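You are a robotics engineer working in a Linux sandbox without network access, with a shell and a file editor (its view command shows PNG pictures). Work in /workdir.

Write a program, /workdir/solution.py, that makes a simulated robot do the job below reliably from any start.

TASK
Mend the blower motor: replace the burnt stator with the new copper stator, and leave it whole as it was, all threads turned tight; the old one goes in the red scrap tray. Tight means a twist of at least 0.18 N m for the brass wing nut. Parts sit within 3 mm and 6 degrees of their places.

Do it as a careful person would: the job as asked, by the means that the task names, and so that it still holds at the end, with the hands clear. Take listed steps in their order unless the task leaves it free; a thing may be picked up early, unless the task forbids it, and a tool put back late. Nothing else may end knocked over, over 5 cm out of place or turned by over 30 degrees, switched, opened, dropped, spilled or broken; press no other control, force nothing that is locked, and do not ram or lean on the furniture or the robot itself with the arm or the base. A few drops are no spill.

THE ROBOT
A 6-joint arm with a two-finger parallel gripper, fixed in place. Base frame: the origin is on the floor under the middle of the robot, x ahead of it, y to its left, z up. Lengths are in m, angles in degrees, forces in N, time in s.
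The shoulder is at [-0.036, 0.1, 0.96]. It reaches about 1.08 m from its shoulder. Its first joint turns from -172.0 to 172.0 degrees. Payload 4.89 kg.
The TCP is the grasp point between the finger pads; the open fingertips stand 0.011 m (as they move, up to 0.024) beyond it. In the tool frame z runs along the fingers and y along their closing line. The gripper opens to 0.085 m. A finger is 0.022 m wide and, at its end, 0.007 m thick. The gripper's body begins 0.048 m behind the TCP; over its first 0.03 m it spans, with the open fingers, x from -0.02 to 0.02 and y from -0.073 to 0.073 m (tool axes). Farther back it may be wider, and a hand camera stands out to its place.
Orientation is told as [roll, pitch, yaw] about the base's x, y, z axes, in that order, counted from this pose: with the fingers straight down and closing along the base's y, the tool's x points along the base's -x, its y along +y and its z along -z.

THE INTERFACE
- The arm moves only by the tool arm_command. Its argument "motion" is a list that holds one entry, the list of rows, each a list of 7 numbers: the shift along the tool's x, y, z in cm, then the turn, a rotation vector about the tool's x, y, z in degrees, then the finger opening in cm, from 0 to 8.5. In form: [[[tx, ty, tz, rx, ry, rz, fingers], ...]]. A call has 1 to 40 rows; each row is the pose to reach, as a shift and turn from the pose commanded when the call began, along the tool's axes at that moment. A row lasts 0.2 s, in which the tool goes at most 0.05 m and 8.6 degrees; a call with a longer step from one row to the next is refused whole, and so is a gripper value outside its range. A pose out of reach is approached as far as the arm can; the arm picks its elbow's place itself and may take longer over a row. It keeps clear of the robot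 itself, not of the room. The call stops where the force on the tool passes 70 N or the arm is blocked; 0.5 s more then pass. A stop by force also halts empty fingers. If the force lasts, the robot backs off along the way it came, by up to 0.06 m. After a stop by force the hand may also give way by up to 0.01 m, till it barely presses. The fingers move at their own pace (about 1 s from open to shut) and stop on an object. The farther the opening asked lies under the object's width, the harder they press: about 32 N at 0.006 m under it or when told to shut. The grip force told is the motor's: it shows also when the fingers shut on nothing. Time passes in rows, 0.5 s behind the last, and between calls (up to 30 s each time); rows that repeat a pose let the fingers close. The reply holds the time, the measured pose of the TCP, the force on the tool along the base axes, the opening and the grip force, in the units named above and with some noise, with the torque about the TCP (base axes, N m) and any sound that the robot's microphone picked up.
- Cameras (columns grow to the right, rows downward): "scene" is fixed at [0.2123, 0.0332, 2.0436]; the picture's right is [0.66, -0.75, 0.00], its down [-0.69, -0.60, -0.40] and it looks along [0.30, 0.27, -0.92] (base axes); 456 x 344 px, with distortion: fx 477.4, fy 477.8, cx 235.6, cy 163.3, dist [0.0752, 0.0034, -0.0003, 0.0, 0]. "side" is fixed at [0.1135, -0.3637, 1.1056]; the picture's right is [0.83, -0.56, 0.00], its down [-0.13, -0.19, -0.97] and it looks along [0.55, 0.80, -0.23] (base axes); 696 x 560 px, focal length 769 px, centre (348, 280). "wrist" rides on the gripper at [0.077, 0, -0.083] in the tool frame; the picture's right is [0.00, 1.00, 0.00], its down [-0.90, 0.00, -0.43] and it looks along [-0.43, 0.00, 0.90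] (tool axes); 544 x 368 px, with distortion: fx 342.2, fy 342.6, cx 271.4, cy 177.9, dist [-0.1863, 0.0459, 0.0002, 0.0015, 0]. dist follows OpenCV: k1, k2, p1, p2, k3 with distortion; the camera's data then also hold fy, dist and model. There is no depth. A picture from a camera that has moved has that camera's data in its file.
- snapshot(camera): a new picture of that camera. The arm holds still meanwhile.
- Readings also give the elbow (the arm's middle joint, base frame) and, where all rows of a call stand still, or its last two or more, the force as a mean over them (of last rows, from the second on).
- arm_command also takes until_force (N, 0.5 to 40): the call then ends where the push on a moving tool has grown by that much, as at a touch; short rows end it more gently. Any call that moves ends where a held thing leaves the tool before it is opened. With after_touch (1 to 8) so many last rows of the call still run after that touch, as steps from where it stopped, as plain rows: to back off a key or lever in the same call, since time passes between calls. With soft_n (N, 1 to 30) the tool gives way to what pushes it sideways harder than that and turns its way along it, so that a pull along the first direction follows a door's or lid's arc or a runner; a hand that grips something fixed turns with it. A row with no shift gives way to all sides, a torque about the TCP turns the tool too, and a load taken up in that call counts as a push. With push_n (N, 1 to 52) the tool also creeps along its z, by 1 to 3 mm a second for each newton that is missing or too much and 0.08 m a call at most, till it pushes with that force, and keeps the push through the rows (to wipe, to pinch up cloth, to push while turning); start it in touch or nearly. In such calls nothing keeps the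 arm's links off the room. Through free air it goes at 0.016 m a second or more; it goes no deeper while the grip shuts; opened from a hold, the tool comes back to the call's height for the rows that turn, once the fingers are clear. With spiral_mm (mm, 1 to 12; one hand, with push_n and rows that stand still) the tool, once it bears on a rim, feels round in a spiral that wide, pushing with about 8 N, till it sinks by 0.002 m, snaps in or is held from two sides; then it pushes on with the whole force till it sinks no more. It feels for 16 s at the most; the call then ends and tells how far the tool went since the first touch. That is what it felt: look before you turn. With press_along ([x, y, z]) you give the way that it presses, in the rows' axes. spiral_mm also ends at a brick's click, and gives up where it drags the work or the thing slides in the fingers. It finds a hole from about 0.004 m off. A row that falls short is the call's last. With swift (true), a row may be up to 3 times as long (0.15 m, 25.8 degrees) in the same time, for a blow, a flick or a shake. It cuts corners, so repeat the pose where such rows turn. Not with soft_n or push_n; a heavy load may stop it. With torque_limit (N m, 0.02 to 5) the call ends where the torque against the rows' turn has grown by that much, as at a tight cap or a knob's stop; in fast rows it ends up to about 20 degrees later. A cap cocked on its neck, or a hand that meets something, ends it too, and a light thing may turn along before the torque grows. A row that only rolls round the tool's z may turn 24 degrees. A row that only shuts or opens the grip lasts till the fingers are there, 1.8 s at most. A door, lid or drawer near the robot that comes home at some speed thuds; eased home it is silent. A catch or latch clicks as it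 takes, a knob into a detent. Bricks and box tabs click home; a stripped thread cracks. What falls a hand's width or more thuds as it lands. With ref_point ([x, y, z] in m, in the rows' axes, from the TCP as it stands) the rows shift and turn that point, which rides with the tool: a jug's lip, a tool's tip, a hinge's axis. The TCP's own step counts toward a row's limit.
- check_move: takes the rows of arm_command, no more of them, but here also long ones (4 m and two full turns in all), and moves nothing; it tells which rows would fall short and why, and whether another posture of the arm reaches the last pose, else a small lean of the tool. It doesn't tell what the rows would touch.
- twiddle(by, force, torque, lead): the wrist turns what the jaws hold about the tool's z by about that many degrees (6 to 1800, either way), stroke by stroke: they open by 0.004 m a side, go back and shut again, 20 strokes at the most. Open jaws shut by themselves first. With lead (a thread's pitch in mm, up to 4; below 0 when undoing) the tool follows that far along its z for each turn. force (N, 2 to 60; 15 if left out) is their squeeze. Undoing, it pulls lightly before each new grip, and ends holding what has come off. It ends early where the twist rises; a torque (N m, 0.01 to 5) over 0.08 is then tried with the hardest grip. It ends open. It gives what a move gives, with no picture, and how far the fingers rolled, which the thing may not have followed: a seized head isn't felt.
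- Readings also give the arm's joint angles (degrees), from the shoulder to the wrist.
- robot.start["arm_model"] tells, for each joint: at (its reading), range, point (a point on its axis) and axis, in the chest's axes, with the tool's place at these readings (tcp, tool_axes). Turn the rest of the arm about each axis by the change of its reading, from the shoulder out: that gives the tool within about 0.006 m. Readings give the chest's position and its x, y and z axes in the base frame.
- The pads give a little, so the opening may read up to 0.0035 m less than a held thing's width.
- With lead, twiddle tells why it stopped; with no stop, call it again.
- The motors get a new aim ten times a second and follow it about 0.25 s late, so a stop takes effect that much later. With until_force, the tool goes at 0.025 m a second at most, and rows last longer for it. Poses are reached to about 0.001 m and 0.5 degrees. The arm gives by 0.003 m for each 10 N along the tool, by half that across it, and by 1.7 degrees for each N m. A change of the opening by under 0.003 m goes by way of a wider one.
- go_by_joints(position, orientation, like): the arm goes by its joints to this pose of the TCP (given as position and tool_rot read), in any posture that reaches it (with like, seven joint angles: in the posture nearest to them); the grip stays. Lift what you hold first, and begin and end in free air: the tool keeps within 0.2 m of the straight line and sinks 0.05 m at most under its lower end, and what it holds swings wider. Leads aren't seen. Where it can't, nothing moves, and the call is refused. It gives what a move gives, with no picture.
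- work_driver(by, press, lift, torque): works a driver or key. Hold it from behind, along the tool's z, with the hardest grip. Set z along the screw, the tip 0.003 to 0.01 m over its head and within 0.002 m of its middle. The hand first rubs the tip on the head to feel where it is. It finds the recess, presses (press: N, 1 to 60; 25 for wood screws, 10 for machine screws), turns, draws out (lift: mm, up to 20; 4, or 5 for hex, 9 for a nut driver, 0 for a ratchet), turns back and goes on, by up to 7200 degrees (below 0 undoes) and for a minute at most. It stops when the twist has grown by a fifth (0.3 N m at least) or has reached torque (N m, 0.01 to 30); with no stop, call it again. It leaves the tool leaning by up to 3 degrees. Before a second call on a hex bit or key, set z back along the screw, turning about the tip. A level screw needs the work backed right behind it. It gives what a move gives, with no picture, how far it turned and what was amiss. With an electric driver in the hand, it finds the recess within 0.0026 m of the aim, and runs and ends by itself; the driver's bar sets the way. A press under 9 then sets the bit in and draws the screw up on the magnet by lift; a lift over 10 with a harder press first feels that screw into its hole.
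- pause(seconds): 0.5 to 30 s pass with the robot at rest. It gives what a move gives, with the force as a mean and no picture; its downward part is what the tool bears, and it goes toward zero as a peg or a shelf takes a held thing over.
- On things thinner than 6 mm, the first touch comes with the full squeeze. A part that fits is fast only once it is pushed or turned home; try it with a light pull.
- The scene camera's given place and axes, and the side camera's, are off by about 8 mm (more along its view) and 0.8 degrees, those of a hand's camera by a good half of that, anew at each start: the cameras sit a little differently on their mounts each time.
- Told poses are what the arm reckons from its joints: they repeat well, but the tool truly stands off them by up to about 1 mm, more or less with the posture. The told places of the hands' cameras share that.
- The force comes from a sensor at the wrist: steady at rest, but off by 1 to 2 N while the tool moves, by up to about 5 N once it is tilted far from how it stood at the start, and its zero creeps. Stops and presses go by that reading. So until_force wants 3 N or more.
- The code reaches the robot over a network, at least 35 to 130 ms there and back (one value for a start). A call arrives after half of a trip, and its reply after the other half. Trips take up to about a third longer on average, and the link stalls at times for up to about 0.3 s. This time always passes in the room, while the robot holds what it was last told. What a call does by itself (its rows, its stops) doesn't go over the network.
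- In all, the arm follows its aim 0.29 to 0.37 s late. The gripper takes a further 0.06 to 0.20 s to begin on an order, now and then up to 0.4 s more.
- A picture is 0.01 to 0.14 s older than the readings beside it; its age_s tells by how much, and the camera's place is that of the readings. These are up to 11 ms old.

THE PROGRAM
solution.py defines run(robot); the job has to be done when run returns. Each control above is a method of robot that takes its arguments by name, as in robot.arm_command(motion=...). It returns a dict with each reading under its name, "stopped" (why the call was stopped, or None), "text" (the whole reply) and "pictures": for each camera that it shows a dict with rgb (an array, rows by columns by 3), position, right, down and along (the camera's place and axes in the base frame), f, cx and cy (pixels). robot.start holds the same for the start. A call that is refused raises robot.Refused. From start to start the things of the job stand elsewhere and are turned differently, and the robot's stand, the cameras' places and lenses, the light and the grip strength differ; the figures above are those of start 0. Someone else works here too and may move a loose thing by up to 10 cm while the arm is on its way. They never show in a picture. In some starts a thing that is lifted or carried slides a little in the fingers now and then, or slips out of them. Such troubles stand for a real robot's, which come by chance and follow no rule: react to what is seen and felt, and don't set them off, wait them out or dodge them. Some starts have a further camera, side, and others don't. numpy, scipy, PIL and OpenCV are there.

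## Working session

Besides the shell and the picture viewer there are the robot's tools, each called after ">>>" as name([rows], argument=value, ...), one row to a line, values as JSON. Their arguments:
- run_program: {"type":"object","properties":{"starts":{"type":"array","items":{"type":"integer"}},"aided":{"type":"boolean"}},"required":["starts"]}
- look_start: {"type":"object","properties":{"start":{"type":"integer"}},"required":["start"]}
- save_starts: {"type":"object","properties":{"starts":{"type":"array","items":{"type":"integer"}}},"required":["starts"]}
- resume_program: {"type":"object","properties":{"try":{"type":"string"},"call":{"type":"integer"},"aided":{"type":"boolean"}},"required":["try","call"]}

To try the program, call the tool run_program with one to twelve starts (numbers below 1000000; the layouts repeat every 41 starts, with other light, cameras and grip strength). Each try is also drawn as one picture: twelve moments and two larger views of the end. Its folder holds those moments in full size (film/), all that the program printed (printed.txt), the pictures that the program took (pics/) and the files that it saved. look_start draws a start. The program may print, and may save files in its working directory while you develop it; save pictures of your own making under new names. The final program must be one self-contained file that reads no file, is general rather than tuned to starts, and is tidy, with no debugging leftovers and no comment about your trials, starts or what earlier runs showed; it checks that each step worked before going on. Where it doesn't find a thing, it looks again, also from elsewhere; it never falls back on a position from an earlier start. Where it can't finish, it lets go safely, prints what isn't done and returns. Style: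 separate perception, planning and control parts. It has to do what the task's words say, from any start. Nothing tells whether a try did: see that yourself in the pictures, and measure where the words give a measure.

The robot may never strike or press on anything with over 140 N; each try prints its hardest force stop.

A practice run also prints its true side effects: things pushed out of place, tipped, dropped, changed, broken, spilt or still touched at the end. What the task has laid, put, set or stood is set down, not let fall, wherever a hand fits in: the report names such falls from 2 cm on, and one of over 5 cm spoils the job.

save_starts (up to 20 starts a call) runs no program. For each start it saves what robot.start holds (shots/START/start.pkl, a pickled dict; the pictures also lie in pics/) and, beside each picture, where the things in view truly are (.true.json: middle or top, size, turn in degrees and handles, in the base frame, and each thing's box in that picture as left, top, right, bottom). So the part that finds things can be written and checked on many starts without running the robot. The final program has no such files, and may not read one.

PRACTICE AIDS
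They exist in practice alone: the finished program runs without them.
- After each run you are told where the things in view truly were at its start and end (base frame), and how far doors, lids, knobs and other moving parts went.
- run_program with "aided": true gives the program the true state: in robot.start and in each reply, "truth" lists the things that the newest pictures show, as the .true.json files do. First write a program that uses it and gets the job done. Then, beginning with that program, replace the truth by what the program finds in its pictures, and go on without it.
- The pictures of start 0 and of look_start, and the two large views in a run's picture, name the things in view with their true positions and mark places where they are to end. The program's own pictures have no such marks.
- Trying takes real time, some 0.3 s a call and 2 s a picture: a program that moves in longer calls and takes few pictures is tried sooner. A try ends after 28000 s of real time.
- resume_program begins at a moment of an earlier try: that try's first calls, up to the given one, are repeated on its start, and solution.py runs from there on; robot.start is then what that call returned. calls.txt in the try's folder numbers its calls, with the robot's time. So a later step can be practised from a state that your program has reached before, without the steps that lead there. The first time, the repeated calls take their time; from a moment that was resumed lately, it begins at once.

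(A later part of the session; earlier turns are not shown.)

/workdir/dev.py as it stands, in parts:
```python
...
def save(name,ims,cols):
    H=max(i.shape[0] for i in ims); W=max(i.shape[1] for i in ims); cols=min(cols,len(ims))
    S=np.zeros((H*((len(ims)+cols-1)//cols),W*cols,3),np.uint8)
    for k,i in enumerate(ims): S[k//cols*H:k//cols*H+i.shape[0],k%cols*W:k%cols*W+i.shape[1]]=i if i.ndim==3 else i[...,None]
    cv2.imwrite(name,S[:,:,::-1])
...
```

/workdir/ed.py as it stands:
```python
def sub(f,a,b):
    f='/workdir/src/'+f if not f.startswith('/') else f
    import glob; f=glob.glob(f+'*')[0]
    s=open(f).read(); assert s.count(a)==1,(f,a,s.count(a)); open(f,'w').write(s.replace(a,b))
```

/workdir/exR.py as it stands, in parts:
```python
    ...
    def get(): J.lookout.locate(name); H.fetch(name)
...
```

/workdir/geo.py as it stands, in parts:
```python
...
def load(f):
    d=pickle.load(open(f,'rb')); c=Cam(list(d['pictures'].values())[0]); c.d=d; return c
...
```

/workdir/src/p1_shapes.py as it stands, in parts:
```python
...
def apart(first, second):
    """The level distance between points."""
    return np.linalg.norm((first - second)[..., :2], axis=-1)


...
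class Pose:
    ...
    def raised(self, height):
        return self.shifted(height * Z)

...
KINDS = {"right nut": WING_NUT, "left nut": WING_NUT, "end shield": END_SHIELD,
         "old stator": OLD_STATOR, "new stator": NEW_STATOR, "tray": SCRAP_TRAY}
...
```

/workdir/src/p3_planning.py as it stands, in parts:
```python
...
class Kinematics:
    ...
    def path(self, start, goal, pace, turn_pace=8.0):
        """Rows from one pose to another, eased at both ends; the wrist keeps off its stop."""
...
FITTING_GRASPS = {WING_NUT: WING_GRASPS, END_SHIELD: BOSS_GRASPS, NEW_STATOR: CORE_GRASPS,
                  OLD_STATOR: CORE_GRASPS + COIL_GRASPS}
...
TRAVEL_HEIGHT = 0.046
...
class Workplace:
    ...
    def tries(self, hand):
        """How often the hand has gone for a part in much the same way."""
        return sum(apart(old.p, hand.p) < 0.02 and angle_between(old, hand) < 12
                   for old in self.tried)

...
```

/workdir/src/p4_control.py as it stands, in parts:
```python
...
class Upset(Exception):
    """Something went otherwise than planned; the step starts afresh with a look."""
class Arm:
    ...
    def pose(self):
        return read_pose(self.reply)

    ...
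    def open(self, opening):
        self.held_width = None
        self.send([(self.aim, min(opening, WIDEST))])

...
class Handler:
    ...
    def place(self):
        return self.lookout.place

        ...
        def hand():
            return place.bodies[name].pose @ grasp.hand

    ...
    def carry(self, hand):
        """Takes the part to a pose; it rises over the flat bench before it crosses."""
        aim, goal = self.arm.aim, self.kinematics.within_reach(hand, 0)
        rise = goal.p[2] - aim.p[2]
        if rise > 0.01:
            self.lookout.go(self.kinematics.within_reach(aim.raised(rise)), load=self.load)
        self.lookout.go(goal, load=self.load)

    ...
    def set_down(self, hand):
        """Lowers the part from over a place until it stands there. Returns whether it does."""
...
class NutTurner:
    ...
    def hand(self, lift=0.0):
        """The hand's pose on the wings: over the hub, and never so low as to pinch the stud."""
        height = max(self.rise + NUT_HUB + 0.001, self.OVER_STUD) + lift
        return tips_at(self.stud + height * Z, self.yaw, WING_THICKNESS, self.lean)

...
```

```bash
cd /workdir && cat src/p3_planning.py
```

```text
# ======================================================================================
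# Planning: reach, clearance, grasps, parking places and paths
# ======================================================================================

FINGERS_DOWN = np.diag([-1.0, 1.0, -1.0])
ROLL_LIMIT = 165
SWIVEL_LIMIT = 106  # farther round, the upper arm meets the robot's body
ALL_ROUND = range(0, 360, 15)
AMPLE_ROOM = 0.03


def hand_pose(p, yaw, lean=(0, 0, 0)):
    """Fingers down, with the camera on the side opposite to `yaw`; then leant over."""
    return Pose(p, turn(lean) @ turn(yaw * Z) @ FINGERS_DOWN)


def tips_at(point, yaw, width, lean=(0, 0, 0)):
    """The hand's pose with its fingertips, shut on a width, at a point."""
    return hand_pose(point, yaw, lean).backed(fingertip(width))


def lean_and_yaw(hand):
    lean = swing(-Z, hand.axis)
    return lean, heading(-(turn(-lean) @ hand.R)[:, 0])


def read_pose(reply):
    axes = Rotation.from_euler("xyz", reply["tool_rot"], degrees=True).as_matrix()
    return Pose(reply["position"], axes @ FINGERS_DOWN)


class Kinematics:
    """The arm's geometry, read from its model."""

    def __init__(self, start):
        model = start["arm_model"]
        point, axis = np.array(model["point"]), np.array(model["axis"])
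        tcp = np.array(model["tcp"])

        def between(a, b):
            return np.linalg.norm(np.cross(point[b] - point[a], unit(axis[a])))

        self.base = np.r_[point[0, :2], point[1, 2]] + start["chest position"]
        self.span = between(1, 3) + between(3, 4)
        self.sideways = (point[6] - point[0]) @ axis[1]
        self.wrist = between(6, 5)
        self.tool = abs((tcp - point[5]) @ axis[6])
        self.camera = read_pose(start).inverse @ View(start["pictures"]["wrist"]).pose

    def swivel(self, p):
        """The first joint's angle with the wrist over a point."""
        offset = p - self.base
        return heading(offset) - math.degrees(
            math.asin(min(1, self.sideways / max(math.hypot(*offset[:2]), 1e-6))))

    def posture(self, hand):
        """Spare reach, the last joint's angle, and the middles of the wrist's housings."""
        third = hand.p - self.tool * hand.axis
        across = towards(self.swivel(third) + 90)
        back = unit(np.cross(across, hand.axis))
        second = third + self.wrist * back
        first = second - self.sideways * across
        roll = -heading(back @ hand.R)
        return self.span - np.linalg.norm(first - self.base), roll, np.array([first, second, third])

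    def reaches(self, hand, spare=0.002):
        left, roll, housings = self.posture(hand)
        return (spare <= left < 0.5 and abs(roll) <= ROLL_LIMIT
                and abs(self.swivel(housings[2])) < SWIVEL_LIMIT + 0.1)

    def outward(self, p):
        return unit((p - self.base) * (1, 1, 0))

    def swung(self, hand, angle):
        """The pose after a turn of the first joint alone."""
        return Pose.standing(self.base, angle) @ hand.shifted(-self.base)

    def way_round(self, start, goal):
        """A long way that keeps off the robot's body; it begins with a plain swing."""
        angle = self.swivel(goal.p) - self.swivel(start.p)
        count, rest = math.ceil(abs(angle) / 15), self.swung(goal, -angle).p - start.p
        return [self.swung(start.shifted(rest * k / count), angle * (k + 1) / count)
                for k in range(count - 1)] + [goal]

    def within_reach(self, hand, spare=0.004):
        """The pose, drawn in and round to the robot's front as far as its reach demands."""
        for _ in range(4):
            lack = spare - self.posture(hand)[0]
            if lack > 0:
                hand = hand.shifted(-1.05 * lack * self.outward(hand.p))
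        swivel = self.swivel(hand.p - self.tool * hand.axis)
        return self.swung(hand, np.clip(swivel, -SWIVEL_LIMIT, SWIVEL_LIMIT) - swivel)

    def viewpoint(self, target, distance, yaw=0.0, pitch=0.0):
        """A pose that has the hand camera look at a point; `yaw` counts from the way out to it."""
        yaw += heading(self.outward(target))
        hand = hand_pose((0, 0, 0), yaw, pitch * towards(yaw + 90))
        return self.within_reach(hand.shifted(target - hand @ self.camera @ (distance * Z)))

    def lean_to_reach(self, hand):
        """The least outward lean of the fingers that brings a pose within reach."""
        lack = max(0.0, 0.001 - self.posture(hand)[0])
        return np.cross(self.outward(hand.p), Z) * math.degrees(lack / (self.tool + 0.03))

    def path(self, start, goal, pace, turn_pace=8.0):
        """Rows from one pose to another, eased at both ends; the wrist keeps off its stop."""
        (lean_a, yaw_a), (lean_b, yaw_b) = lean_and_yaw(start), lean_and_yaw(goal)
        swivel_a, swivel_b = (self.swivel(pose.p - self.tool * pose.axis) for pose in (start, goal))
        roll = wrap(swivel_b - swivel_a) + wrap(yaw_b - swivel_b) - wrap(yaw_a - swivel_a)
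        length = max(np.linalg.norm(goal.p - start.p) / pace,
                     (abs(roll) + np.linalg.norm(lean_b - lean_a)) / turn_pace)
        count = math.ceil(length + 1.2) if length > 0.7 else 1
        speeds = np.minimum(1, 0.4 * np.minimum(np.arange(count) + 1, np.arange(count, 0, -1)))
        while speeds.sum() < length:
            speeds = np.insert(speeds, len(speeds) // 2, 1)
        return [hand_pose(start.p + s * (goal.p - start.p), yaw_a + s * roll,
                          lean_a + s * (lean_b - lean_a)) for s in np.cumsum(speeds) / speeds.sum()]


@lru_cache(maxsize=None)
def skin(shape):
    """Points on a shape's edges, a few millimetres apart."""
    points = np.vstack([np.vstack([solid.corners, solid.edges[:, :3]]) for solid in shape.solids])
    return points[np.unique(np.round(points / 0.004), axis=0, return_index=True)[1]]


def gap(first, second):
    """The least distance between two bodies, as far as it is under AMPLE_ROOM."""
    least = AMPLE_ROOM
    for a, b in ((first, second), (second, first)):
        points = a.pose @ skin(a.shape)
        points = points[np.linalg.norm(points - b.middle, axis=1) < b.shape.radius + AMPLE_ROOM]
        if len(points):
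            least = min(least, b.distance(points).min())
    return least


@dataclass
class Grasp:
    """The hand's pose in a part's frame, the width it holds and its opening before."""
    hand: Pose
    width: float
    opening: float
    awkwardness: float = 0.0
    tolerance: float = 0.003
    keeps_tilt: bool = False


def tilt_when_set_down(hand):
    """The tilt at which a grasp can set its part down: upright, nearly so, or else on its side.

    Near the bench the fingers can lean only so far, and less if that brings the camera down.
    """
    lacking = max(0.0, 180 - hand.tilt - (40 if hand.R[2, 0] < 0 else 55))
    return lacking if lacking < 31 else max(lacking, 90)


def grasps_from_above(height, width, opening, step):
    return [Grasp(tips_at(height * Z, yaw, width), width, opening) for yaw in range(0, 360, step)]


def grasps_round(height, width, opening, yaws, leans, depths, offsets=(0,)):
    """Grasps from all round level lines through a part's axis.

    The fingertips pass the line by one of the depths and stand aside by one of the offsets.
    A grasp is awkward if the line lies near the pads' edges or if it cannot right the part.
    """
    grasps = []
    for yaw, lean, passed, offset in itertools.product(yaws, leans, depths, offsets):
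        hand = (hand_pose(height * Z, yaw, lean * towards(yaw + 90))
                @ Pose((offset, 0, passed - fingertip(width))))
        edginess = max(0.0, 0.006 - min(passed, FINGER_HALF - abs(offset)))
        awkwardness = 2 + tilt_when_set_down(hand) / 22 + 400 * edginess
        grasps.append(Grasp(hand, width, opening, awkwardness))
    return grasps


def low_hand(point, yaw, lean, opening):
    """The hand's pose with its pads over a point and their lower corners at that point's height."""
    hand = hand_pose(point, yaw, lean * towards(yaw + 90))
    side = -math.copysign(FINGER_HALF, hand.R[2, 0])
    past = side * (1 - abs(lean) / 45) ** 2 * unit(hand.R[:, 0] * (1, 1, 0))
    return hand.shifted(past - hand.R @ (side, 0, fingertip(opening)))


def nut_grasps(nut, floor):
    """Grasps of a wing nut, however it lies, with the fingertips at a given height.

    Held across its wings it can be righted. Pinched from another side it may swing round
    as the fingers close, and it is only moved.
    """
    corners, wings = nut.corners, nut.pose @ WING_ENDS
    hub = nut.pose @ (NUT_HUB / 2 * Z)
    if not nut.bottom - 0.004 < floor < nut.top - 0.003:
        return
    lines = [(yaw, hub, True) for yaw in ALL_ROUND if floor < hub[2] - 0.001]
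    if wings[:, 2].min() > floor:
        span = heading(wings[1] - wings[0])
        lines += [(span + 90 * side, wings.mean(axis=0), False) for side in SIDES]
    for yaw, centre, pinch in lines:
        across = towards(yaw + 90)
        spread = (corners[corners[:, 2] > floor - 0.001] - centre) @ across
        width, middle = np.ptp(spread), centre + (spread.min() + spread.max()) / 2 * across
        for lean, aside in itertools.product(np.arange(-45, 46, 15 if pinch else 7.5),
                                             (0, -0.0065, 0.0065) if pinch else (0,)):
            point = np.r_[middle[:2], floor] + aside * towards(yaw)
            hand = nut.pose.inverse @ low_hand(point, yaw, lean, width + 0.008)
            cost = 2 + (lean / 30) ** 2 + 500 * abs(aside)
            if pinch:
                yield Grasp(hand, width, width + 0.008, cost + 6 + 100 * width,
                            tolerance=max(0.003, width - NUT_HUB + 0.001), keeps_tilt=True)
            elif tilt_when_set_down(hand) < max(90, nut.pose.tilt - 45):
                cost += min(3, (tilt_when_set_down(hand) / 25) ** 2)
                yield Grasp(hand, width, width + 0.008, cost, 0.004)


def resting_hand(load, grasp, hand):
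    """The hand's pose with its load standing at the origin; it keeps the yaw that it has now."""
    lean, yaw = lean_and_yaw(grasp.hand)
    lean = lean - unit(lean) * tilt_when_set_down(grasp.hand)
    down = hand_pose((0, 0, 0), yaw, lean).turned((lean_and_yaw(hand)[1] - yaw) * Z)
    down = Pose(R=hand.R) if grasp.keeps_tilt else down
    part = Body(load.shape, down @ load.pose)
    lowest = min(part.bottom, Body(hand_shape(round(grasp.width, 3)), down).bottom - 0.0012)
    return down.shifted(-np.r_[part.middle[:2], lowest])


CORE_DEPTH = 0.012  # the stator is heavy and needs more than the fingers' very tips
WING_GRASPS = grasps_from_above(NUT_HUB + 0.001, WING_THICKNESS, 0.02, 180)
BOSS_GRASPS = grasps_from_above(SHIELD_FACE + 0.002, BOSS_WIDTH, 0.045, 15)
CORE_GRASPS = grasps_from_above(CORE_TOP - CORE_DEPTH, CORE_WIDTH, WIDEST, 15)
COIL_GRASPS = grasps_from_above(CORE_TOP + 0.002, COIL_WIDTH, 0.078, 15)
STATOR_GRASPS = (
    grasps_round(STATOR_HEIGHT / 2, CORE_WIDTH, WIDEST, ALL_ROUND, range(-135, 136, 15),
                 (0.008, 0.002))
    + [replace(grasp, awkwardness=3) for grasp in COIL_GRASPS])

# A part can be put in its place with a fitting grasp; a moving grasp only gets it to a better spot.
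FITTING_GRASPS = {WING_NUT: WING_GRASPS, END_SHIELD: BOSS_GRASPS, NEW_STATOR: CORE_GRASPS,
                  OLD_STATOR: CORE_GRASPS + COIL_GRASPS}
MOVING_GRASPS = {
    WING_NUT: grasps_round(0.0135, WING_THICKNESS, 0.016, (0, 180), range(-45, 46, 15),
                           (0.002, 0, -0.002)),
    END_SHIELD: grasps_round(0.035, BOSS_WIDTH, 0.04, ALL_ROUND, range(-60, 61, 10), (0.004, 0.001),
                             (0, -0.006, 0.006))
    + grasps_round(SHIELD_FACE / 2, SHIELD_WIDTH, WIDEST, (45, 60, 120, 135, 225, 240, 300, 315),
                   range(-175, 176, 7), (0.008,)),
    NEW_STATOR: STATOR_GRASPS, OLD_STATOR: STATOR_GRASPS}

TRAVEL_HEIGHT = 0.046
OVER_POSTS = 0.01
POSTS = np.array([(0, 0, SHAFT_TOP)] + [(side * STUD_SPACING, 0, STUD_TOP) for side in SIDES])

# In the motor's frame: the working area of the bench, and the room left for the leaflet behind it.
AREA_MIDDLE, AREA_HALF = np.array([0.02, -0.03]), np.array([0.35, 0.175])
LEAFLET_FOOT, LEAFLET_SLOPE = 0.148, 0.43
LEAFLET = Shape([Slab([(LEAFLET_FOOT, 0), (0.32, 0), (0.32, 0.27),
                       (LEAFLET_FOOT + 0.27 * LEAFLET_SLOPE, 0.27)], Y, Z, -0.23, 0.23)])


class Workplace:
    """What is known of the bench and of the things on it."""

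    CELL = 0.005

    def __init__(self, kinematics, motor):
        self.kinematics, self.motor = kinematics, motor
        self.bodies = {"base": Body(BASE, motor), "leaflet": Body(LEAFLET, motor)}
        self.grid = level_grid(motor.p, 0.45, self.CELL)
        self.bare = np.zeros(self.grid.shape[:2], bool)
        self.seated, self.last_seen, self.tried = set(), {}, []
        for name in (*NUTS, "end shield", "old stator"):
            self.note_seated(name)

    @property
    def level(self):
        return self.motor.p[2]

    def seat(self, name):
        """A part's place on the motor."""
        if name in NUTS:
            return self.motor @ Pose((NUTS[name] * STUD_SPACING, 0, NUT_SEAT))
        return self.motor.raised(SHIELD_SEAT if name == "end shield" else STATOR_SEAT)

    def note(self, name, pose):
        """Notes a thing's pose; of two that look alike, the one nearer to what it was before."""
        before = self.last_seen.get(name)
        if before and KINDS[name].period and before.pose.R[:, 0] @ pose.R[:, 0] < 0:
            pose = pose.spun(180)
        self.bodies[name] = self.last_seen[name] = Body(KINDS[name].shape, pose)

    def note_seated(self, name):
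        self.note(name, self.seat(name))
        self.seated.add(name)

    def note_motor(self, motor):
        self.motor = motor
        self.grid[..., 2] = self.level
        self.bodies.update(base=Body(BASE, motor), leaflet=Body(LEAFLET, motor))
        for name in list(self.seated):
            self.note_seated(name)

    def note_pushed_leaflet(self, name):
        """The leaflet stands loose; a part that is seen in its place has pushed it back."""
        body, pose = self.bodies[name], self.bodies["leaflet"].pose
        overlap = (pose.local(body.corners) @ (Y - LEAFLET_SLOPE * Z)).max() - LEAFLET_FOOT
        self.bodies["leaflet"] = Body(LEAFLET, pose @ Pose(max(0.0, overlap) * Y))

    def forget(self, name):
        self.bodies.pop(name, None)
        self.seated.discard(name)

    def is_out_of_the_way(self, name):
        """Whether a part lies on the bench or on the motor's plate."""
        return self.bodies[name].bottom < self.level + PLATE_TOP + 0.0025

    def is_on_stud(self, name):
        pose, seat = self.bodies[name].pose, self.seat(name).p
        return pose.tilt < 10 and apart(pose.p, seat) < 0.003 and abs(pose.p[2] - seat[2]) < 0.008

    def is_in_tray(self, name):
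        local = self.bodies["tray"].pose.local(self.bodies[name].corners)
        return abs(local[:, :2]).max() < TRAY_HALF and local[:, 2].min() < TRAY_FLOOR + 0.004

    def posts_at(self, body):
        """The heights of the shaft and studs that a part may sit on."""
        return [top[2] for top in self.motor @ POSTS
                if apart(top, body.middle) < 0.03 and body.bottom > self.level + 0.02]

    def admits(self, body, doubt=0.006):
        """Whether a thing can be at a pose: over the bench, and not in the leaflet or its twin."""
        return (self.covers(body.middle, 0.04) and body.bottom > self.level - doubt
                and self.bodies["leaflet"].distance(body.middle) > -0.01
                and all(np.linalg.norm(body.middle - other.middle) > 0.016
                        for other in self.others() if other.shape is body.shape))

    def note_bare_bench(self, view):
        self.bare |= sample(bare_bench(view), view.project(self.grid)) > 0.5

    def covers(self, points, margin=0.0):
        """Whether points lie over the bench in front of the leaflet."""
        offsets = self.motor.local(points)[..., :2] - AREA_MIDDLE
        return (abs(offsets) < AREA_HALF + margin).all(axis=-1)

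    def supports(self, view, pixel, others):
        """The heights at which a thing seen at a pixel may rest."""
        rays = view.rays(pixel)
        hit = view.pose.p[2] + rays[0, 2] * depth(view, rays, others)[0]
        return [self.level, hit] if 0.002 < hit - self.level < SHAFT_TOP else [self.level]

    def others(self, *names):
        return [body for name, body in self.bodies.items() if name not in names]

    def clearance(self, hand, opening, without=(), load=None):
        """The least gap from the hand and its load to other things; below 0 on a collision."""
        body = Body(hand_shape(round(opening, 3)), hand)
        housings = self.kinematics.posture(hand)[2]
        floor = min(body.bottom, housings[:, 2].min() - 0.08)
        if floor < self.level + 0.001:
            return floor - self.level - 0.001
        movers = [body] + ([Body(load.shape, hand @ load.pose)] if load else [])
        return min(min(other.distance(housings).min() - 0.07, *(gap(m, other) for m in movers))
                   for other in self.others(*without))

    def clear_way(self, start, goal, openings, load, margin):
        return all(self.kinematics.reaches(row, -0.001)
                   and self.clearance(row, opening, (), load) >= margin
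                   for row in self.kinematics.path(start, goal, 0.012, 12) for opening in openings)

    def route(self, start, goal, openings, load=None):
        """The lowest way found between two poses that is clear at each of the openings, or None."""
        line = [start] + self.kinematics.path(start, goal, 0.005, 2)
        margin = min(0.008, *(self.clearance(end, opening, (), load) - 0.001
                              for end in (start, goal) for opening in openings))
        ways = [[]]
        for lift in (0, 0.02, 0.045, 0.075, 0.11, 0.15):
            height = max(start.p[2], goal.p[2]) + lift
            for shares in ([0.5], [0.25], [0.75], [0], [1], [0, 0.6], [0.4, 1], [0, 1]):
                stops = [line[round(share * (len(line) - 1))] for share in shares]
                ways.append([self.kinematics.within_reach(stop.raised(height - stop.p[2]), 0.001)
                             for stop in stops])
        for way in ways:
            poses = [start, *way, goal]
            if all(self.clear_way(a, b, openings, load, margin) for a, b in zip(poses, poses[1:])):
                return poses[1:]
        return None

    def way_over_the_top(self, start, goal):
        height = max(start.p[2], goal.p[2], self.level + 0.22)
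        return [self.kinematics.within_reach(end.raised(height - end.p[2]))
                for end in (start, goal)] + [goal]

    def viewpoint(self, target, distance, yaw):
        """A pose to look at a point from; farther off or turned if the hand needs the room."""
        for more in np.arange(0, 0.3, 0.03):
            for aside in (0, 30, -30, 60, -60):
                hand = self.kinematics.viewpoint(target, distance + more, yaw + aside)
                if self.kinematics.reaches(hand) and self.clearance(hand, WIDEST) > 0.015:
                    return hand
        return self.kinematics.viewpoint(self.motor.p, 0.42)

    def close_views(self, name):
        """Two poses from which the camera sees the most of a thing, from different sides."""
        body, options = self.bodies[name], []
        for yaw in (45, -45, 0, 90, -90, 135, -135):
            hand = self.viewpoint(body.middle, 0.16 + 1.2 * body.shape.radius, yaw)
            eye = (hand @ self.kinematics.camera).p
            rays = body.pose @ skin(body.shape) - eye
            blocked = np.vstack([other.hits(eye, unit(rays)) for other in self.others(name)]).min(0)
            hidden = np.mean(blocked < np.linalg.norm(rays, axis=1) - 0.004)
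            options.append((hidden + abs(abs(yaw) - 45) / 900, unit(body.middle - eye), hand))
        first, second = min(itertools.combinations(options, 2), key=lambda pair: (
            pair[0][0] + pair[1][0] + 3 * max(0.0, 0.5 - np.linalg.norm(pair[0][1] - pair[1][1]))))
        return first[2], second[2]

    def search_views(self, name):
        """Targets, distances and sides to look from for a thing that is not where it was."""
        if name in self.last_seen:
            yield self.last_seen[name].middle * (1, 1, 0) + (self.level + 0.02) * Z, 0.33, 0
        for yaw in (0, 70, -70):
            for x, y in ((0, -0.02), (0.18, -0.04), (-0.16, -0.04)):
                yield self.motor @ (x, y, 0.02), 0.34, yaw

    def hover(self, hand, body):
        """The pose from which the hand comes straight in to a grasp."""
        top = max(self.level + TRAVEL_HEIGHT, body.top, *self.posts_at(body))
        rise = top + 0.008 - (hand @ (0.012 * Z))[2]
        return hand.backed(rise / max(-hand.axis[2], 0.6))

    def tries(self, hand):
        """How often the hand has gone for a part in much the same way."""
        return sum(apart(old.p, hand.p) < 0.02 and angle_between(old, hand) < 12
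                   for old in self.tried)

    def choose_grasp(self, name, grasps):
        """The handiest grasp that the arm reaches and that leaves room round the hand, or None."""
        body, options = self.bodies[name], []
        for grasp in grasps:
            hand = body.pose @ grasp.hand
            lean = 180 - hand.tilt
            if lean < 60 and self.kinematics.reaches(hand):
                roll = abs(self.kinematics.posture(hand)[1])
                cost = grasp.awkwardness + lean / 40 + roll / 120 + 3 * self.tries(hand)
                options.append((cost, grasp, hand))
        best, least = None, np.inf
        for cost, grasp, hand in sorted(options, key=FIRST):
            if cost >= least:
                break
            hover = self.hover(hand, body)
            if (self.kinematics.reaches(hover, 0)
                    and gap(Body(hand_shape(round(grasp.width + 0.003, 3)), hand), body) > 0.0003):
                room = min(self.clearance(end, grasp.opening, [name]) for end in (hand, hover))
                cost += np.interp(room, (0, 0.001, 0.008), (6, 1.4, 0))
                if room > 0 and cost < least:
                    best, least = grasp, cost
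        return best

    def fitting_grasp(self, name):
        return self.choose_grasp(name, FITTING_GRASPS[KINDS[name]])

    def moving_grasp(self, name):
        body, grasps = self.bodies[name], list(MOVING_GRASPS[KINDS[name]])
        if name in NUTS:
            for support in (self.level, self.level + PLATE_TOP, body.bottom + 0.001):
                grasps += nut_grasps(body, support + 0.0011)
        return self.choose_grasp(name, grasps)

    def open_spots(self, radius):
        """Points with bare bench all round, and how far that reaches."""
        room = cv2.distanceTransform(np.uint8(self.bare), cv2.DIST_L2, 5)[::2, ::2] * self.CELL
        spots, room = self.grid[::2, ::2][room > radius], room[room > radius]
        for body in self.others():
            room = np.minimum(room, body.distance(spots + 0.006 * Z))
        return spots[room > radius], room[room > radius]

    def parking_place(self, load, grasp, hand):
        """The hand's pose for standing its load as upright as it can, near by and out of the way.

        A part that is laid on its side is turned so that it would roll along the bench's edge.
        """
        radius = np.linalg.norm(load.shape.corners[:, :2], axis=1).max()
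        spots, room = self.open_spots(radius + 0.012)
        cost = apart(spots, hand @ load.middle) + 2 * np.maximum(0, radius + 0.045 - room)
        cost += 2 * np.maximum(0, self.motor.local(spots)[:, 1])
        for name in {"tray", "new stator"} & (self.bodies.keys() - self.seated):
            way = self.bodies[name].pose.p - self.motor.p
            share = np.clip((spots - self.motor.p) @ way / (way @ way), 0, 1)
            cost += np.maximum(0, radius + 0.07 - apart(spots, self.motor.p + np.outer(share, way)))
        down = resting_hand(load, grasp, hand)
        rolling, inward = np.cross((down @ load.pose).axis, Z), self.motor.R[:, 1]
        yaws = sorted(range(-180, 180, 30),
                      key=lambda yaw: abs(yaw) + 400 * abs(turn(yaw * Z) @ rolling @ inward))
        for spot in spots[np.argsort(cost)]:
            for yaw in yaws:
                goal = Pose.standing(spot, yaw) @ down
                top = (goal @ load.pose).axis
                regrasp = hand_pose(spot + (0.06 - 0.02 * top[2]) * Z, heading(spot),
                                    40 * np.cross(Z, top))
                if (self.is_handy(goal, grasp.opening, 0.004)
                        and self.is_handy(regrasp, grasp.opening, 0.012)):
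                    return goal
        return None

    def is_handy(self, hand, opening, spare):
        """Whether the hand comes in to a pose with reach and room to spare."""
        return (all(self.kinematics.reaches(pose, spare) for pose in (hand, hand.backed(0.07)))
                and self.clearance(hand, opening) > 0.012)

    def placing(self, load, places, opening):
        """The hand's pose that puts its load at the handiest of several places, or None."""
        def cost(hand):
            room = min(0.008, self.clearance(hand, opening))
            return abs(self.kinematics.posture(hand)[1]) / 90 - 150 * room if room > 0 else np.inf

        hands = [place @ load.pose.inverse for place in places]
        hands = [hand for hand in hands if self.kinematics.reaches(hand) and cost(hand) < np.inf]
        return min(hands, key=cost, default=None)
```

```bash
cd /workdir && python3 - <<'E'
from PIL import Image, ImageDraw
import os
ns=[322,324,326,331,333,335,337,343,346,348,354,356,358,361,371,373,375,377,380,389]
W,H=408,276
im=Image.new('RGB',(W*4,H*5))
for i,n in enumerate(ns):
    p=f'runs/050_start212/pics/{n:03d}_wrist.png'
    a=Image.open(p).convert('RGB').resize((W,H))
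    ImageDraw.Draw(a).text((4,4),str(n),fill=(255,255,0))
    im.paste(a,((i%4)*W,(i//4)*H))
im.save('v/s212.png')
E
sed -n 290,365p runs/050_start212/calls.txt | tr '\n' ';'
```

```text
290 663.9 s snapshot;291 669.4 s arm_command;292 669.5 s snapshot;293 670.3 s arm_command;294 672.3 s arm_command;295 673.3 s arm_command;296 676.4 s arm_command;297 678.4 s arm_command;298 678.5 s snapshot;299 682.0 s arm_command;300 682.0 s snapshot;301 685.7 s arm_command;302 685.8 s snapshot;303 686.6 s arm_command;304 688.8 s arm_command;305 689.9 s arm_command;306 692.9 s arm_command;307 697.9 s arm_command;308 697.9 s snapshot;309 701.4 s arm_command;310 701.4 s snapshot;311 707.1 s arm_command;312 707.1 s snapshot;313 708.0 s arm_command;314 710.2 s arm_command;315 710.3 s snapshot;316 711.4 s arm_command;317 712.6 s arm_command;318 715.4 s arm_command;319 717.1 s arm_command;320 719.4 s arm_command;321 720.6 s arm_command;322 723.7 s arm_command;323 726.2 s arm_command;324 726.2 s snapshot;325 732.3 s arm_command;326 732.3 s snapshot;327 736.6 s arm_command;328 736.7 s snapshot;329 743.6 s arm_command;330 743.7 s snapshot;331 744.5 s arm_command;332 746.8 s arm_command;333 746.8 s snapshot;334 747.9 s arm_command;335 749.1 s arm_command;336 751.9 s arm_command;337 754.1 s arm_command;338 755.3 s arm_command;339 758.4 s arm_command;340 762.5 s arm_command;341 762.5 s snapshot;342 767.4 s arm_command;343 767.5 s snapshot;344 771.8 s arm_command;345 771.9 s snapshot;346 778.2 s arm_command;347 778.2 s snapshot;348 779.1 s arm_command;349 781.3 s arm_command;350 781.4 s snapshot;351 782.4 s arm_command;352 783.7 s arm_command;353 786.5 s arm_command;354 788.2 s arm_command;355 790.1 s arm_command;356 790.1 s snapshot;357 791.2 s arm_command;358 794.2 s arm_command;359 795.6 s arm_command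;360 797.5 s arm_command;361 800.1 s arm_command;362 801.1 s arm_command;363 802.6 s arm_command;364 805.0 s arm_command;365 809.5 s arm_command;
```

View /workdir/v/s212.png

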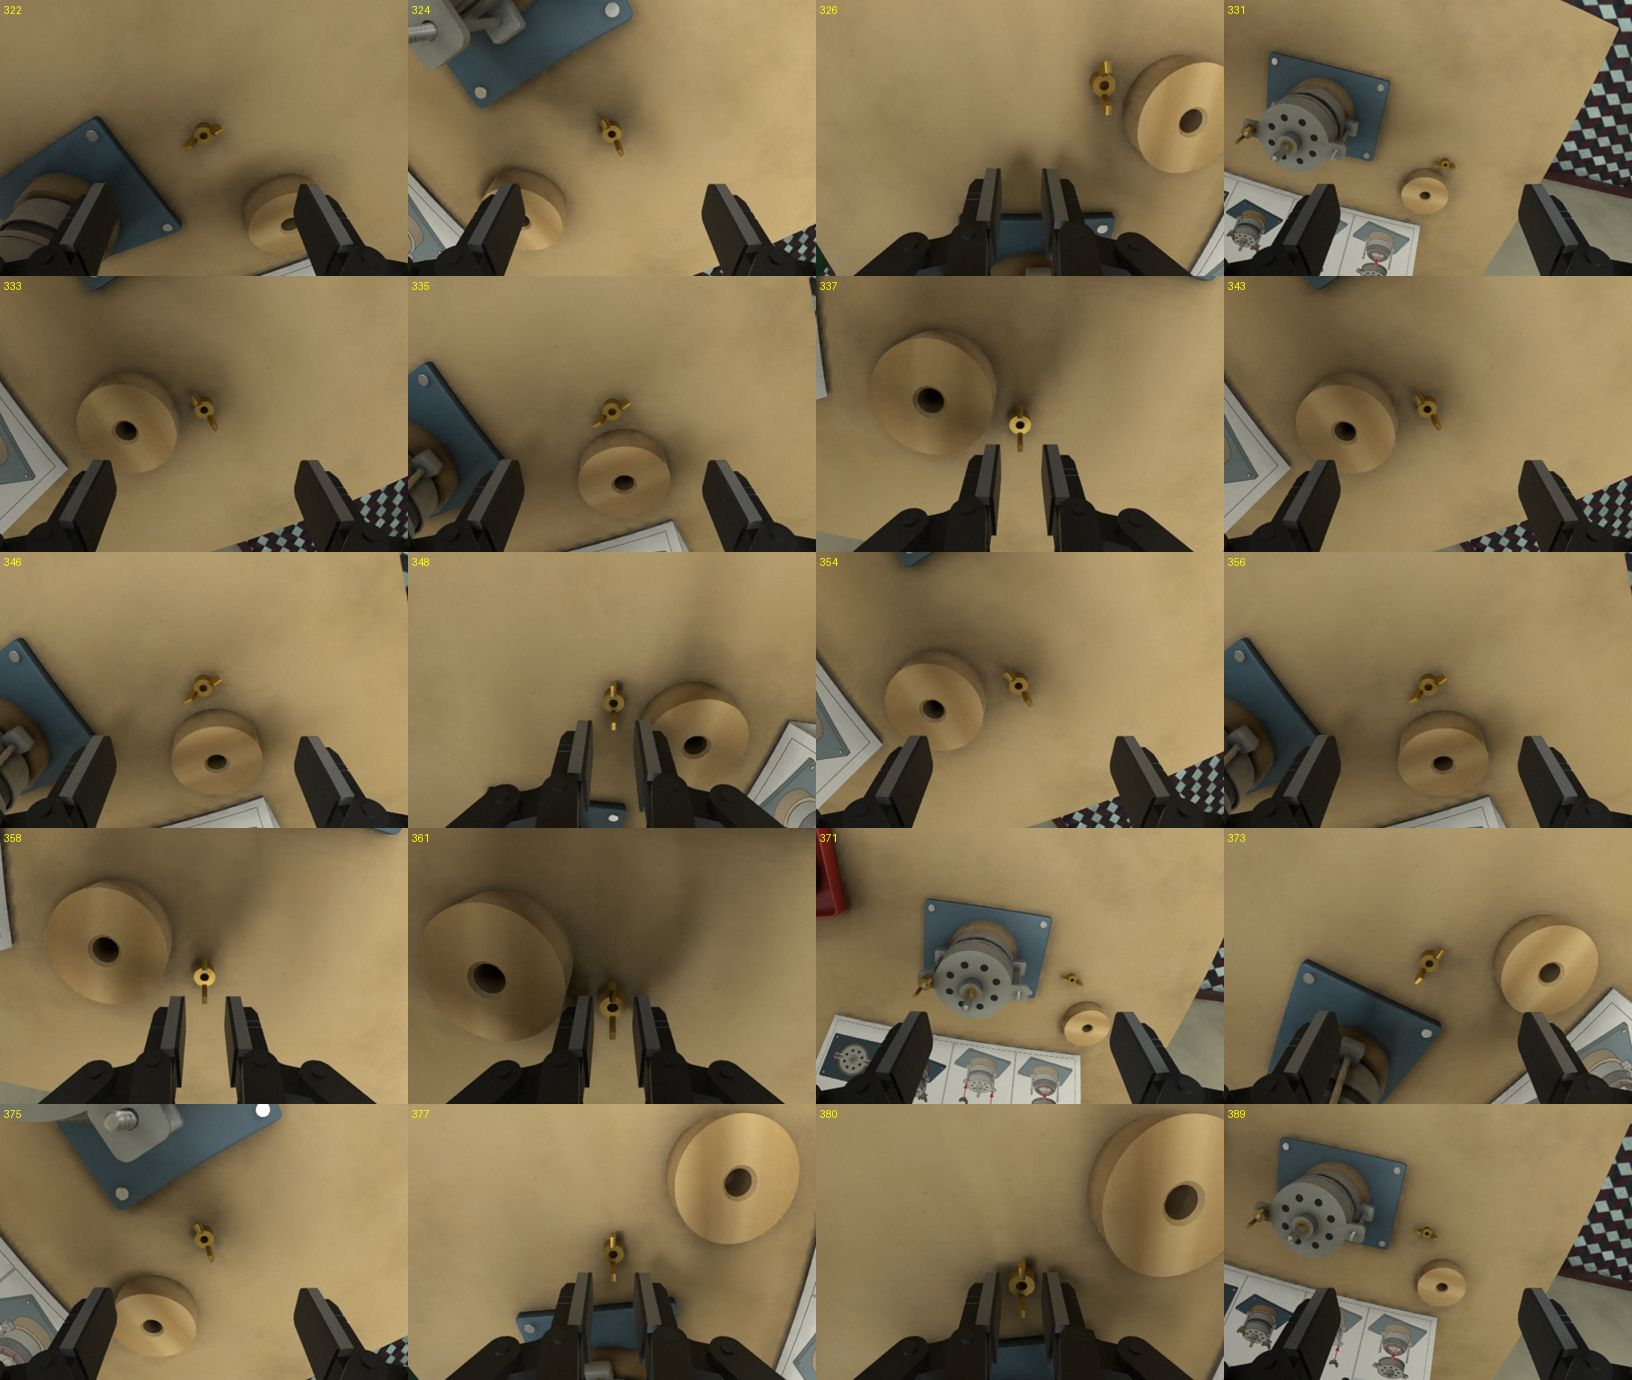

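```bash
cd /workdir && cat exR.py; echo ------; cat dbg.py; echo ------; cat ed.py; cat rk.sh; python3 - <<'E'
import json,glob
t=json.load(open(sorted(glob.glob('shots/0/pics/*scene.true.json')+glob.glob('shots/0/*scene*.true.json'))[0]))
things=t if isinstance(t,list) else t.get('things',t)
for x in things:
    if 'block' in str(x): print(x)
E
```

```text
import random as _rnd
_trace(Workplace,'raking',lambda r,s,n: log('RAKE',n,s.motor.local(s.bodies[n].middle).round(3),'tilt %.0f'%s.bodies[n].pose.tilt,r and ('lean %.0f'%(180-r[0].tilt),(r[1]@s.motor.R).round(3))))
def body(spy):
    R=_rnd.Random(int(abs(spy.start['pictures']['wrist']['rgb'][::7,::7].astype(int).sum())))
    import builtins; globals()['print']=lambda *a,**k: builtins.print(*a,**k) if not str(a[0]).endswith('again') else None
    J=Repair(spy); J.persist('survey',J.lookout.survey); name='right nut'; H=J.handler; W=J.place; arm=J.arm
    J.persist('off',partial(J.take_nut_off,name))
    def get(): J.lookout.locate(name); H.fetch(name)
    res=[]
    for k in range(5):
        try: J.persist('get',get)
        except Stuck as e: res.append('STUCK'); break
        res.append('ok')
        if k==4: break
        for _ in range(200):
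            a=R.uniform(-180,180); p=W.motor@(R.uniform(0.05,0.058)*towards(a)+R.uniform(0.05,0.10)*Z)
            hand=tips_at(p+0.011*Z,R.uniform(-180,180),WING_THICKNESS,R.uniform(0,25)*towards(W.motor.yaw+a+90))
            if arm.kinematics.reaches(hand,0.01) and arm.kinematics.reaches(hand.backed(0.05),0.01) and W.clearance(hand,0.016,(),H.load)>0.003: break
        try:
            H.carry(hand.backed(0.04)); arm.move(hand); log('DROP',Spy.n,name,'carry at',W.motor.local(H.part.pose.p).round(3))
            arm.held_width=None; arm.open(0.014)
        except Upset: pass
        H.recover()
    print(res); J.stand_clear()
run=harness(body)
------


# ---- development harness (never part of the final file)
import pickle as _pk, traceback as _tb, time as _time, sys as _sys
_LOG=open('log.txt','w'); _T0=_time.process_time()
np.set_printoptions(precision=4,suppress=True,linewidth=200)
def log(*a): print(*a,file=_LOG,flush=True)
def truth(name,reply=None):
    return [t for t in (reply or Spy.last).get('truth',[]) if name in t['name']]
_TN={'right nut':'nut','left nut':'nut','end shield':'shield','old stator':'burnt','new stator':'copper','tray':'scrap'}
def _where():
    f=_sys._getframe(2); names=[]
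    while f:
        n=f.f_code.co_name
        if n not in ('send','f','w','persist','run','<module>','<lambda>','look') and f.f_code.co_filename==_where.__code__.co_filename: names.append(n)
        f=f.f_back
    return '.'.join(names[::-1][-3:])
class Spy:
    last=None; n=0; tag=''; lookout=None; handler=None; seen=[]
    def __init__(s,r): s.r=r; s.start=r.start; s.Refused=r.Refused; s.tape=[('start',{},r.start)]; Spy.last=r.start; Spy.me=s
    def __getattr__(s,name):
        def f(**k):
            out=getattr(s.r,name)(**k); Spy.n+=1; w=_where(); L=Spy.lookout; H=Spy.handler; st=None
            if name=='snapshot':
                Spy.seen=out.get('truth',[])
                if L and L.place: st=dict(mount=L.mount,motor=(L.place.motor.p,L.place.motor.R),bodies={n:(b.pose.p,b.pose.R) for n,b in L.place.bodies.items()},seated=set(L.place.seated),held=H and H.name and (H.name,H.load.pose.p,H.load.pose.R))
                log(f'  {Spy.n} snap',k['camera'],w)
            elif name!='check_move':
                Spy.last=out
                log(f'  {Spy.n} t{out["time_s"]:.0f}',w,len(k['motion'][0]) if 'motion' in k else name,' '.join(f'{a[:5]}={b:.3g}' for a,b in k.items() if a!='motion' and np.isscalar(b)),*out['position'],'|',*out['tool_rot'],'F',*out.get('mean force',out['wrist_force']),'Tz',out['torque'][2],'w',out['width'],out['finger_force'],(out['stopped'] or '')[:90],out.get('sound','') or '')
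            s.tape.append((name,k,out,Spy.tag or w,st))
            return out
        return f
def _err(name,pose):
    ts=[t for t in Spy.seen if _TN[name] in t['name']]
    if not ts: return ''
    c=pose@KINDS[name].shape.middle; t=min(ts,key=lambda t:np.linalg.norm(c-t.get('centre',t.get('top'))))
    return 'err %s tilt %.0f/%s dyaw %.1f'%(((c-t.get('centre',t.get('top')))*1000).round(1),pose.tilt,t.get('tilt'),wrap(pose.yaw-t['yaw'],KINDS[name].period or 45))
def _trace(owner,name,after):
    old=owner[name] if isinstance(owner,dict) else getattr(owner,name)
    def w(*a,**k):
        r=old(*a,**k); after(r,*a,**k); return r
    owner.__setitem__(name,w) if isinstance(owner,dict) else setattr(owner,name,w)
_KN={WING_NUT:'left nut',END_SHIELD:'end shield',OLD_STATOR:'old stator',NEW_STATOR:'new stator',SCRAP_TRAY:'tray'}
def _s(kind,s): return 'ov %.2f ed %.2f %s'%(s.overlap,s.edges,_err(_KN[kind],s.pose))
_trace(Lookout,'__init__',lambda r,s,*a: setattr(Spy,'lookout',s))
_trace(Handler,'__init__',lambda r,s,*a: setattr(Spy,'handler',s))
def _cal(r,s,*a):
    t=truth('shield',s.arm.robot.start); M=s.place.motor
    log('CAL',len(s.sightings),(M.p-[*t[0]['centre'][:2],0.735])*1000 if t else M.p,wrap(M.yaw-t[0]['yaw']) if t else M.yaw,0,s.mount)
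_trace(Lookout,'calibrate',_cal)
_depth=[0]; _find=find; _identify=identify
def find(view,kind,*a,**k):
    _depth[0]+=1; r=_find(view,kind,*a,**k); _depth[0]-=1
    log('FIND',_KN[kind],*[_s(kind,s)+';' for s in r[:2]]); return r
def identify(views,kind,*a,**k):
    _depth[0]+=1; r=_identify(views,kind,*a,**k); _depth[0]-=1
    if not _depth[0]: log('IDENT',Spy.n,_KN[kind],_s(kind,r))
    return r
_trace(globals(),'judge',lambda r,view,kind,*a,**k: _depth[0] or log('JUDGE',Spy.n,_KN[kind],_s(kind,r)))
_trace(globals(),'squared_to_coils',lambda r,views,pose,others: log('PHASE',len(views),_err('new stator',r)))
_trace(Handler,'look_at_load',lambda r,s,*a: log('LOAD',s.name,((s.load.pose.p-s.grasp.hand.inverse.p)*1000).round(2),turn_vector(s.load.pose.R@s.grasp.hand.R).round(1)))
_trace(Handler,'press_home',lambda r,s,n,*a: log('PRESS',n,'%.2f'%(r*1000)))
_trace(Handler,'take',lambda r,s,n,g: log('TOOK',n,'lean %.0f in part %.0f w %.4f/%.4f'%(180-s.arm.aim.tilt,180-g.hand.tilt,s.arm.width,g.width)))
_trace(NutTurner,'find_hub',lambda r,s,*a: log('HUB %.2f'%(s.rise*1000)))
_TQ=[]
_trace(NutTurner,'nudge',lambda r,s,*a: _TQ.append('%.0f:%.2f'%(-s.rise/THREAD_PITCH*360,r)))
def _tight(r,s,*a): log('TIGHT',r,'yaw %.0f'%wrap(s.yaw-Spy.lookout.place.motor.yaw,180),*(_TQ if max(float(x.split(':')[1]) for x in _TQ)>0.13 else [_TQ[0],_TQ[-1]])); _TQ.clear()
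_trace(NutTurner,'tighten',_tight)
_trace(Arm,'feel_round',lambda r,s,*a: log('SPIRAL %.1f'%(r*1000),s.reply['text'].split('first touch')[-1][:32],(s.reply['stopped'] or '')[17:60]))
_trace(Upset,'__init__',lambda r,s,*a: log('UPSET',Spy.n,*a))
_trace(Stuck,'__init__',lambda r,s,*a: log('STUCK',Spy.n,*a))
_persist=Repair.persist
def _p(s,title,step):
    log('STEP',title,'call',Spy.n,'t',Spy.last['time_s'])
    try: return _persist(s,title,step)
    except Stuck: raise
    except Exception: log('CRASH',_tb.format_exc()); raise
Repair.persist=_p
def harness(body):
    def run(robot):
        spy=Spy(robot)
        if 'wrist' not in spy.start.get('pictures',{}): spy.start=dict(spy.start,pictures=robot.snapshot(camera='wrist')['pictures'])
        try: body(spy)
        except Exception: log(_tb.format_exc()); print(_tb.format_exc()[-500:])
        finally:
            _pk.dump(spy.tape,open('tape.pkl','wb')); print('calls',Spy.n,'t',Spy.last.get('time_s'),'cpu %.0f'%(_time.process_time()-_T0))
    return run
_run0=run; run=harness(run)
------
def sub(f,a,b):
    f='/workdir/src/'+f if not f.startswith('/') else f
    import glob; f=glob.glob(f+'*')[0]
    s=open(f).read(); assert s.count(a)==1,(f,a,s.count(a)); open(f,'w').write(s.replace(a,b))
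#!/bin/bash
for d in runs/$1_start*; do echo "== $d"; grep -E "^(DROP|UPSET|STUCK|RAKE|TOOK)" $d/log.txt | tail -n +3 | cut -c1-110 | awk '{printf "%s; ", $0} END {print ""}' | sed 's/DROP/D/g; s/UPSET/U/g; s/  */ /g; s/right nut//g; s/there was no way to grasp the/noway/g; s/the fingers met something on the way to the/met/g; s/the fingers missed the/missed/g; s/carry at//g; s/array//g; s/TOOK  lean/T/g; s/in part//g; s/w 0\.[0-9]*\/0\.[0-9]*//g; s/0\.0/./g; s/the part slipped out of the fingers/slip/g; s/, 0\. \]))//g; s/ ;/;/g; s/  */ /g' | cut -c1-1000; done
```

```bash
cd /workdir && cat > /tmp/e.py <<'E'
import sys; sys.path.insert(0,'/workdir')
from ed import sub
sub('p3',"self.seated, self.last_seen, self.tried = set(), {}, []","self.seated, self.last_seen, self.tried, self.blocked = set(), {}, [], []")
sub('p3','''    def forget(self, name):
''','''    def note_blocked(self, hand):
        """Something that is not on the map has kept the hand from a pose."""
        self.blocked.append(hand)
        self.bare &= apart(self.grid, hand @ (0.012 * Z)) > 0.05

    def forget(self, name):
''')
sub('p3','''    def choose_grasp(self, name, grasps):
''','''    def blocks(self, hand):
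        """How often the fingers were blocked about where they would stand for a pose."""
        return sum(apart(old.p, hand.p) < 0.02 and abs(old.R[:, 1] @ hand.R[:, 1]) > 0.9
                   for old in self.blocked)

    def choose_grasp(self, name, grasps):
''')
sub('p3','''                cost = grasp.awkwardness + lean / 40 + roll / 120 + 3 * self.tries(hand)
                options.append((cost, grasp, hand))
''','''                cost = grasp.awkwardness + lean / 40 + roll / 120
                options.append((cost + 3 * (self.tries(hand) + self.blocks(hand)), grasp, hand))
''')
sub('p3','''        return self.choose_grasp(name, FITTING_GRASPS[KINDS[name]])
''','''        pose, grasps = self.bodies[name].pose, FITTING_GRASPS[KINDS[name]]
        return self.choose_grasp(name, [one for one in grasps if not self.blocks(pose @ one.hand)])
''')
sub('p4','''            place.seated.discard(name)
            raise Upset(f"the fingers met something on the way to the {name}")
''','''            place.seated.discard(name)
            place.note_blocked(hand())
            raise Upset(f"the fingers met something on the way to the {name}")
''')
sub('p4','''            spot = hand @ self.load.middle
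            self.carry(hand.raised(TRAVEL_HEIGHT))
            if self.set_down(hand):
                return
            self.place.bare &= apart(self.place.grid, spot) > 0.05
''','''            self.carry(hand.raised(TRAVEL_HEIGHT))
            if self.set_down(hand):
                return
            self.place.note_blocked(hand)
''')
E
python3 /tmp/e.py && grep -n "def bare_bench" -A22 src/p2_perception.py; ls shots/0 shots/0/pics | head -20; python3 - <<'E'
import json,glob,numpy as np,pickle
out=[]
for s in range(30):
    fs=glob.glob(f'/workdir/shots/{s}/**/*scene*.true.json',recursive=True)
    if not fs: continue
    t=json.load(open(fs[0])); things=t if isinstance(t,list) else t.get('things',t)
    b=[x for x in things if 'block' in x['name']]; m=[x for x in things if 'shield' in x['name']]
    if s==0: print(b)
    if b and m:
        c=np.array(b[0].get('centre',b[0].get('top'))); mc=np.array(m[0].get('centre',m[0].get('top')))
        st=pickle.load(open(f'/workdir/shots/{s}/start.pkl','rb')); base=np.array(st['arm_model']['point'][0])+st['chest position']
        out.append((s,round(float(np.linalg.norm((c-base)[:2])),3),round(float(np.linalg.norm((c-mc)[:2])),3)))
print(out)
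E
```

```text
312:def bare_bench(view):
313-    """Where a picture shows nothing but the bench's top."""
314-    light = view.tones.light
315-    flat = cv2.dilate(light, np.ones((3, 3))) - cv2.erode(light, np.ones((3, 3))) < 0.16
316-    return np.float32((view.tones.bench * view.open > 0.5) & flat)
317-
318-
319-class Patch:
320-    """The part of a picture round a point, sampled coarsely, for comparing with a model."""
321-
322-    def __init__(self, view, kind, point, others, margin):
323-        self.view, self.kind = view, kind
324-        scale = view.scale(point) * 1.15
325-        self.step = max(1.0, kind.shape.radius * scale / 20)
326-        self.border = math.ceil(margin * scale / self.step)
327-        half = math.ceil(kind.shape.radius * scale / self.step) + self.border
328-        offsets = np.arange(-half, half + 1) * self.step
329-        pixels = view.project(point) + np.stack(np.meshgrid(offsets, offsets), axis=-1)
330-        rays = view.rays(pixels)
331-        front = depth(view, rays, others).reshape(pixels.shape[:2])
332-        inner = slice(self.border, len(offsets) - self.border)
333-        self.rays = rays.reshape(*front.shape, 3)[inner, inner]
334-        unhidden = front > np.linalg.norm(point - view.pose.p) - 0.004
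shots/0:
pics
start.pkl

shots/0/pics:
000_scene.json
000_scene.png
000_scene.true.json
000_side.json
000_side.png
000_side.true.json
000_wrist.json
000_wrist.png
000_wrist.true.json
[]
[(28, 0.625, 0.186)]
```

```bash
cd /workdir && python3 - <<'E'
import json,glob,numpy as np,pickle
out=[]
for s in range(30):
    things=[]
    for f in glob.glob(f'/workdir/shots/{s}/pics/*.true.json'):
        t=json.load(open(f)); things+= t if isinstance(t,list) else t.get('things',t)
    if s==0: print(sorted({x['name'] for x in things}))
    b=[x for x in things if 'block' in x['name']]; m=[x for x in things if 'shield' in x['name']]
    if s<8 and b: print(s,b[0])
    if b and m:
        c=np.array(b[0].get('centre',b[0].get('top'))); mc=np.array(m[0].get('centre',m[0].get('top')))
        st=pickle.load(open(f'/workdir/shots/{s}/start.pkl','rb')); base=np.array(st['arm_model']['point'][0])+st['chest position']
        out.append((s,round(float(np.linalg.norm((c-base)[:2])),3),round(float(np.linalg.norm((c-mc)[:2])),3)))
print(out)
E
python3 - <<'E'
import pickle,glob,numpy as np
for d in sorted(glob.glob('/workdir/runs/049_start*'))[:12]:
    tape=pickle.load(open(d+'/tape.pkl','rb'))
    st=tape[0][2]; base=np.array(st['arm_model']['point'][0])+st['chest position']
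    for e in tape:
        b=[x for x in e[2].get('truth',[]) if 'block' in x['name']]
        if b:
            c=np.array(b[0].get('centre',b[0].get('top'))); print(d[-8:],round(float(np.linalg.norm((c-base)[:2])),3),{k:v for k,v in b[0].items() if k in('centre','size','top')}); break
E
```

```text
['brass wing nut', 'burnt stator', 'motor end shield', 'motor rotor', 'motor scrap', 'new copper stator']
[(28, 0.625, 0.186)]
start128 0.948 {'centre': [0.545, -0.815, 0.747], 'size': [0.068, 0.068, 0.024]}
start133 1.026 {'centre': [0.765, 0.745, 0.747], 'size': [0.068, 0.068, 0.024]}
start134 1.062 {'centre': [0.765, 0.795, 0.747], 'size': [0.068, 0.068, 0.024]}
start135 0.955 {'centre': [0.765, 0.645, 0.747], 'size': [0.068, 0.068, 0.024]}
start136 1.001 {'centre': [0.865, 0.595, 0.747], 'size': [0.068, 0.068, 0.024]}
start137 1.061 {'centre': [0.815, 0.745, 0.747], 'size': [0.068, 0.068, 0.024]}
start169 0.948 {'centre': [0.545, -0.815, 0.747], 'size': [0.068, 0.068, 0.024]}
start192 0.625 {'centre': [0.467, -0.474, 0.747], 'size': [0.068, 0.068, 0.024]}
start261 0.871 {'centre': [0.891, -0.261, 0.747], 'size': [0.068, 0.068, 0.024]}
start292 0.948 {'centre': [0.545, -0.815, 0.747], 'size': [0.068, 0.068, 0.024]}
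start333 0.948 {'centre': [0.545, -0.815, 0.747], 'size': [0.068, 0.068, 0.024]}
start356 0.625 {'centre': [0.467, -0.474, 0.747], 'size': [0.068, 0.068, 0.024]}
```

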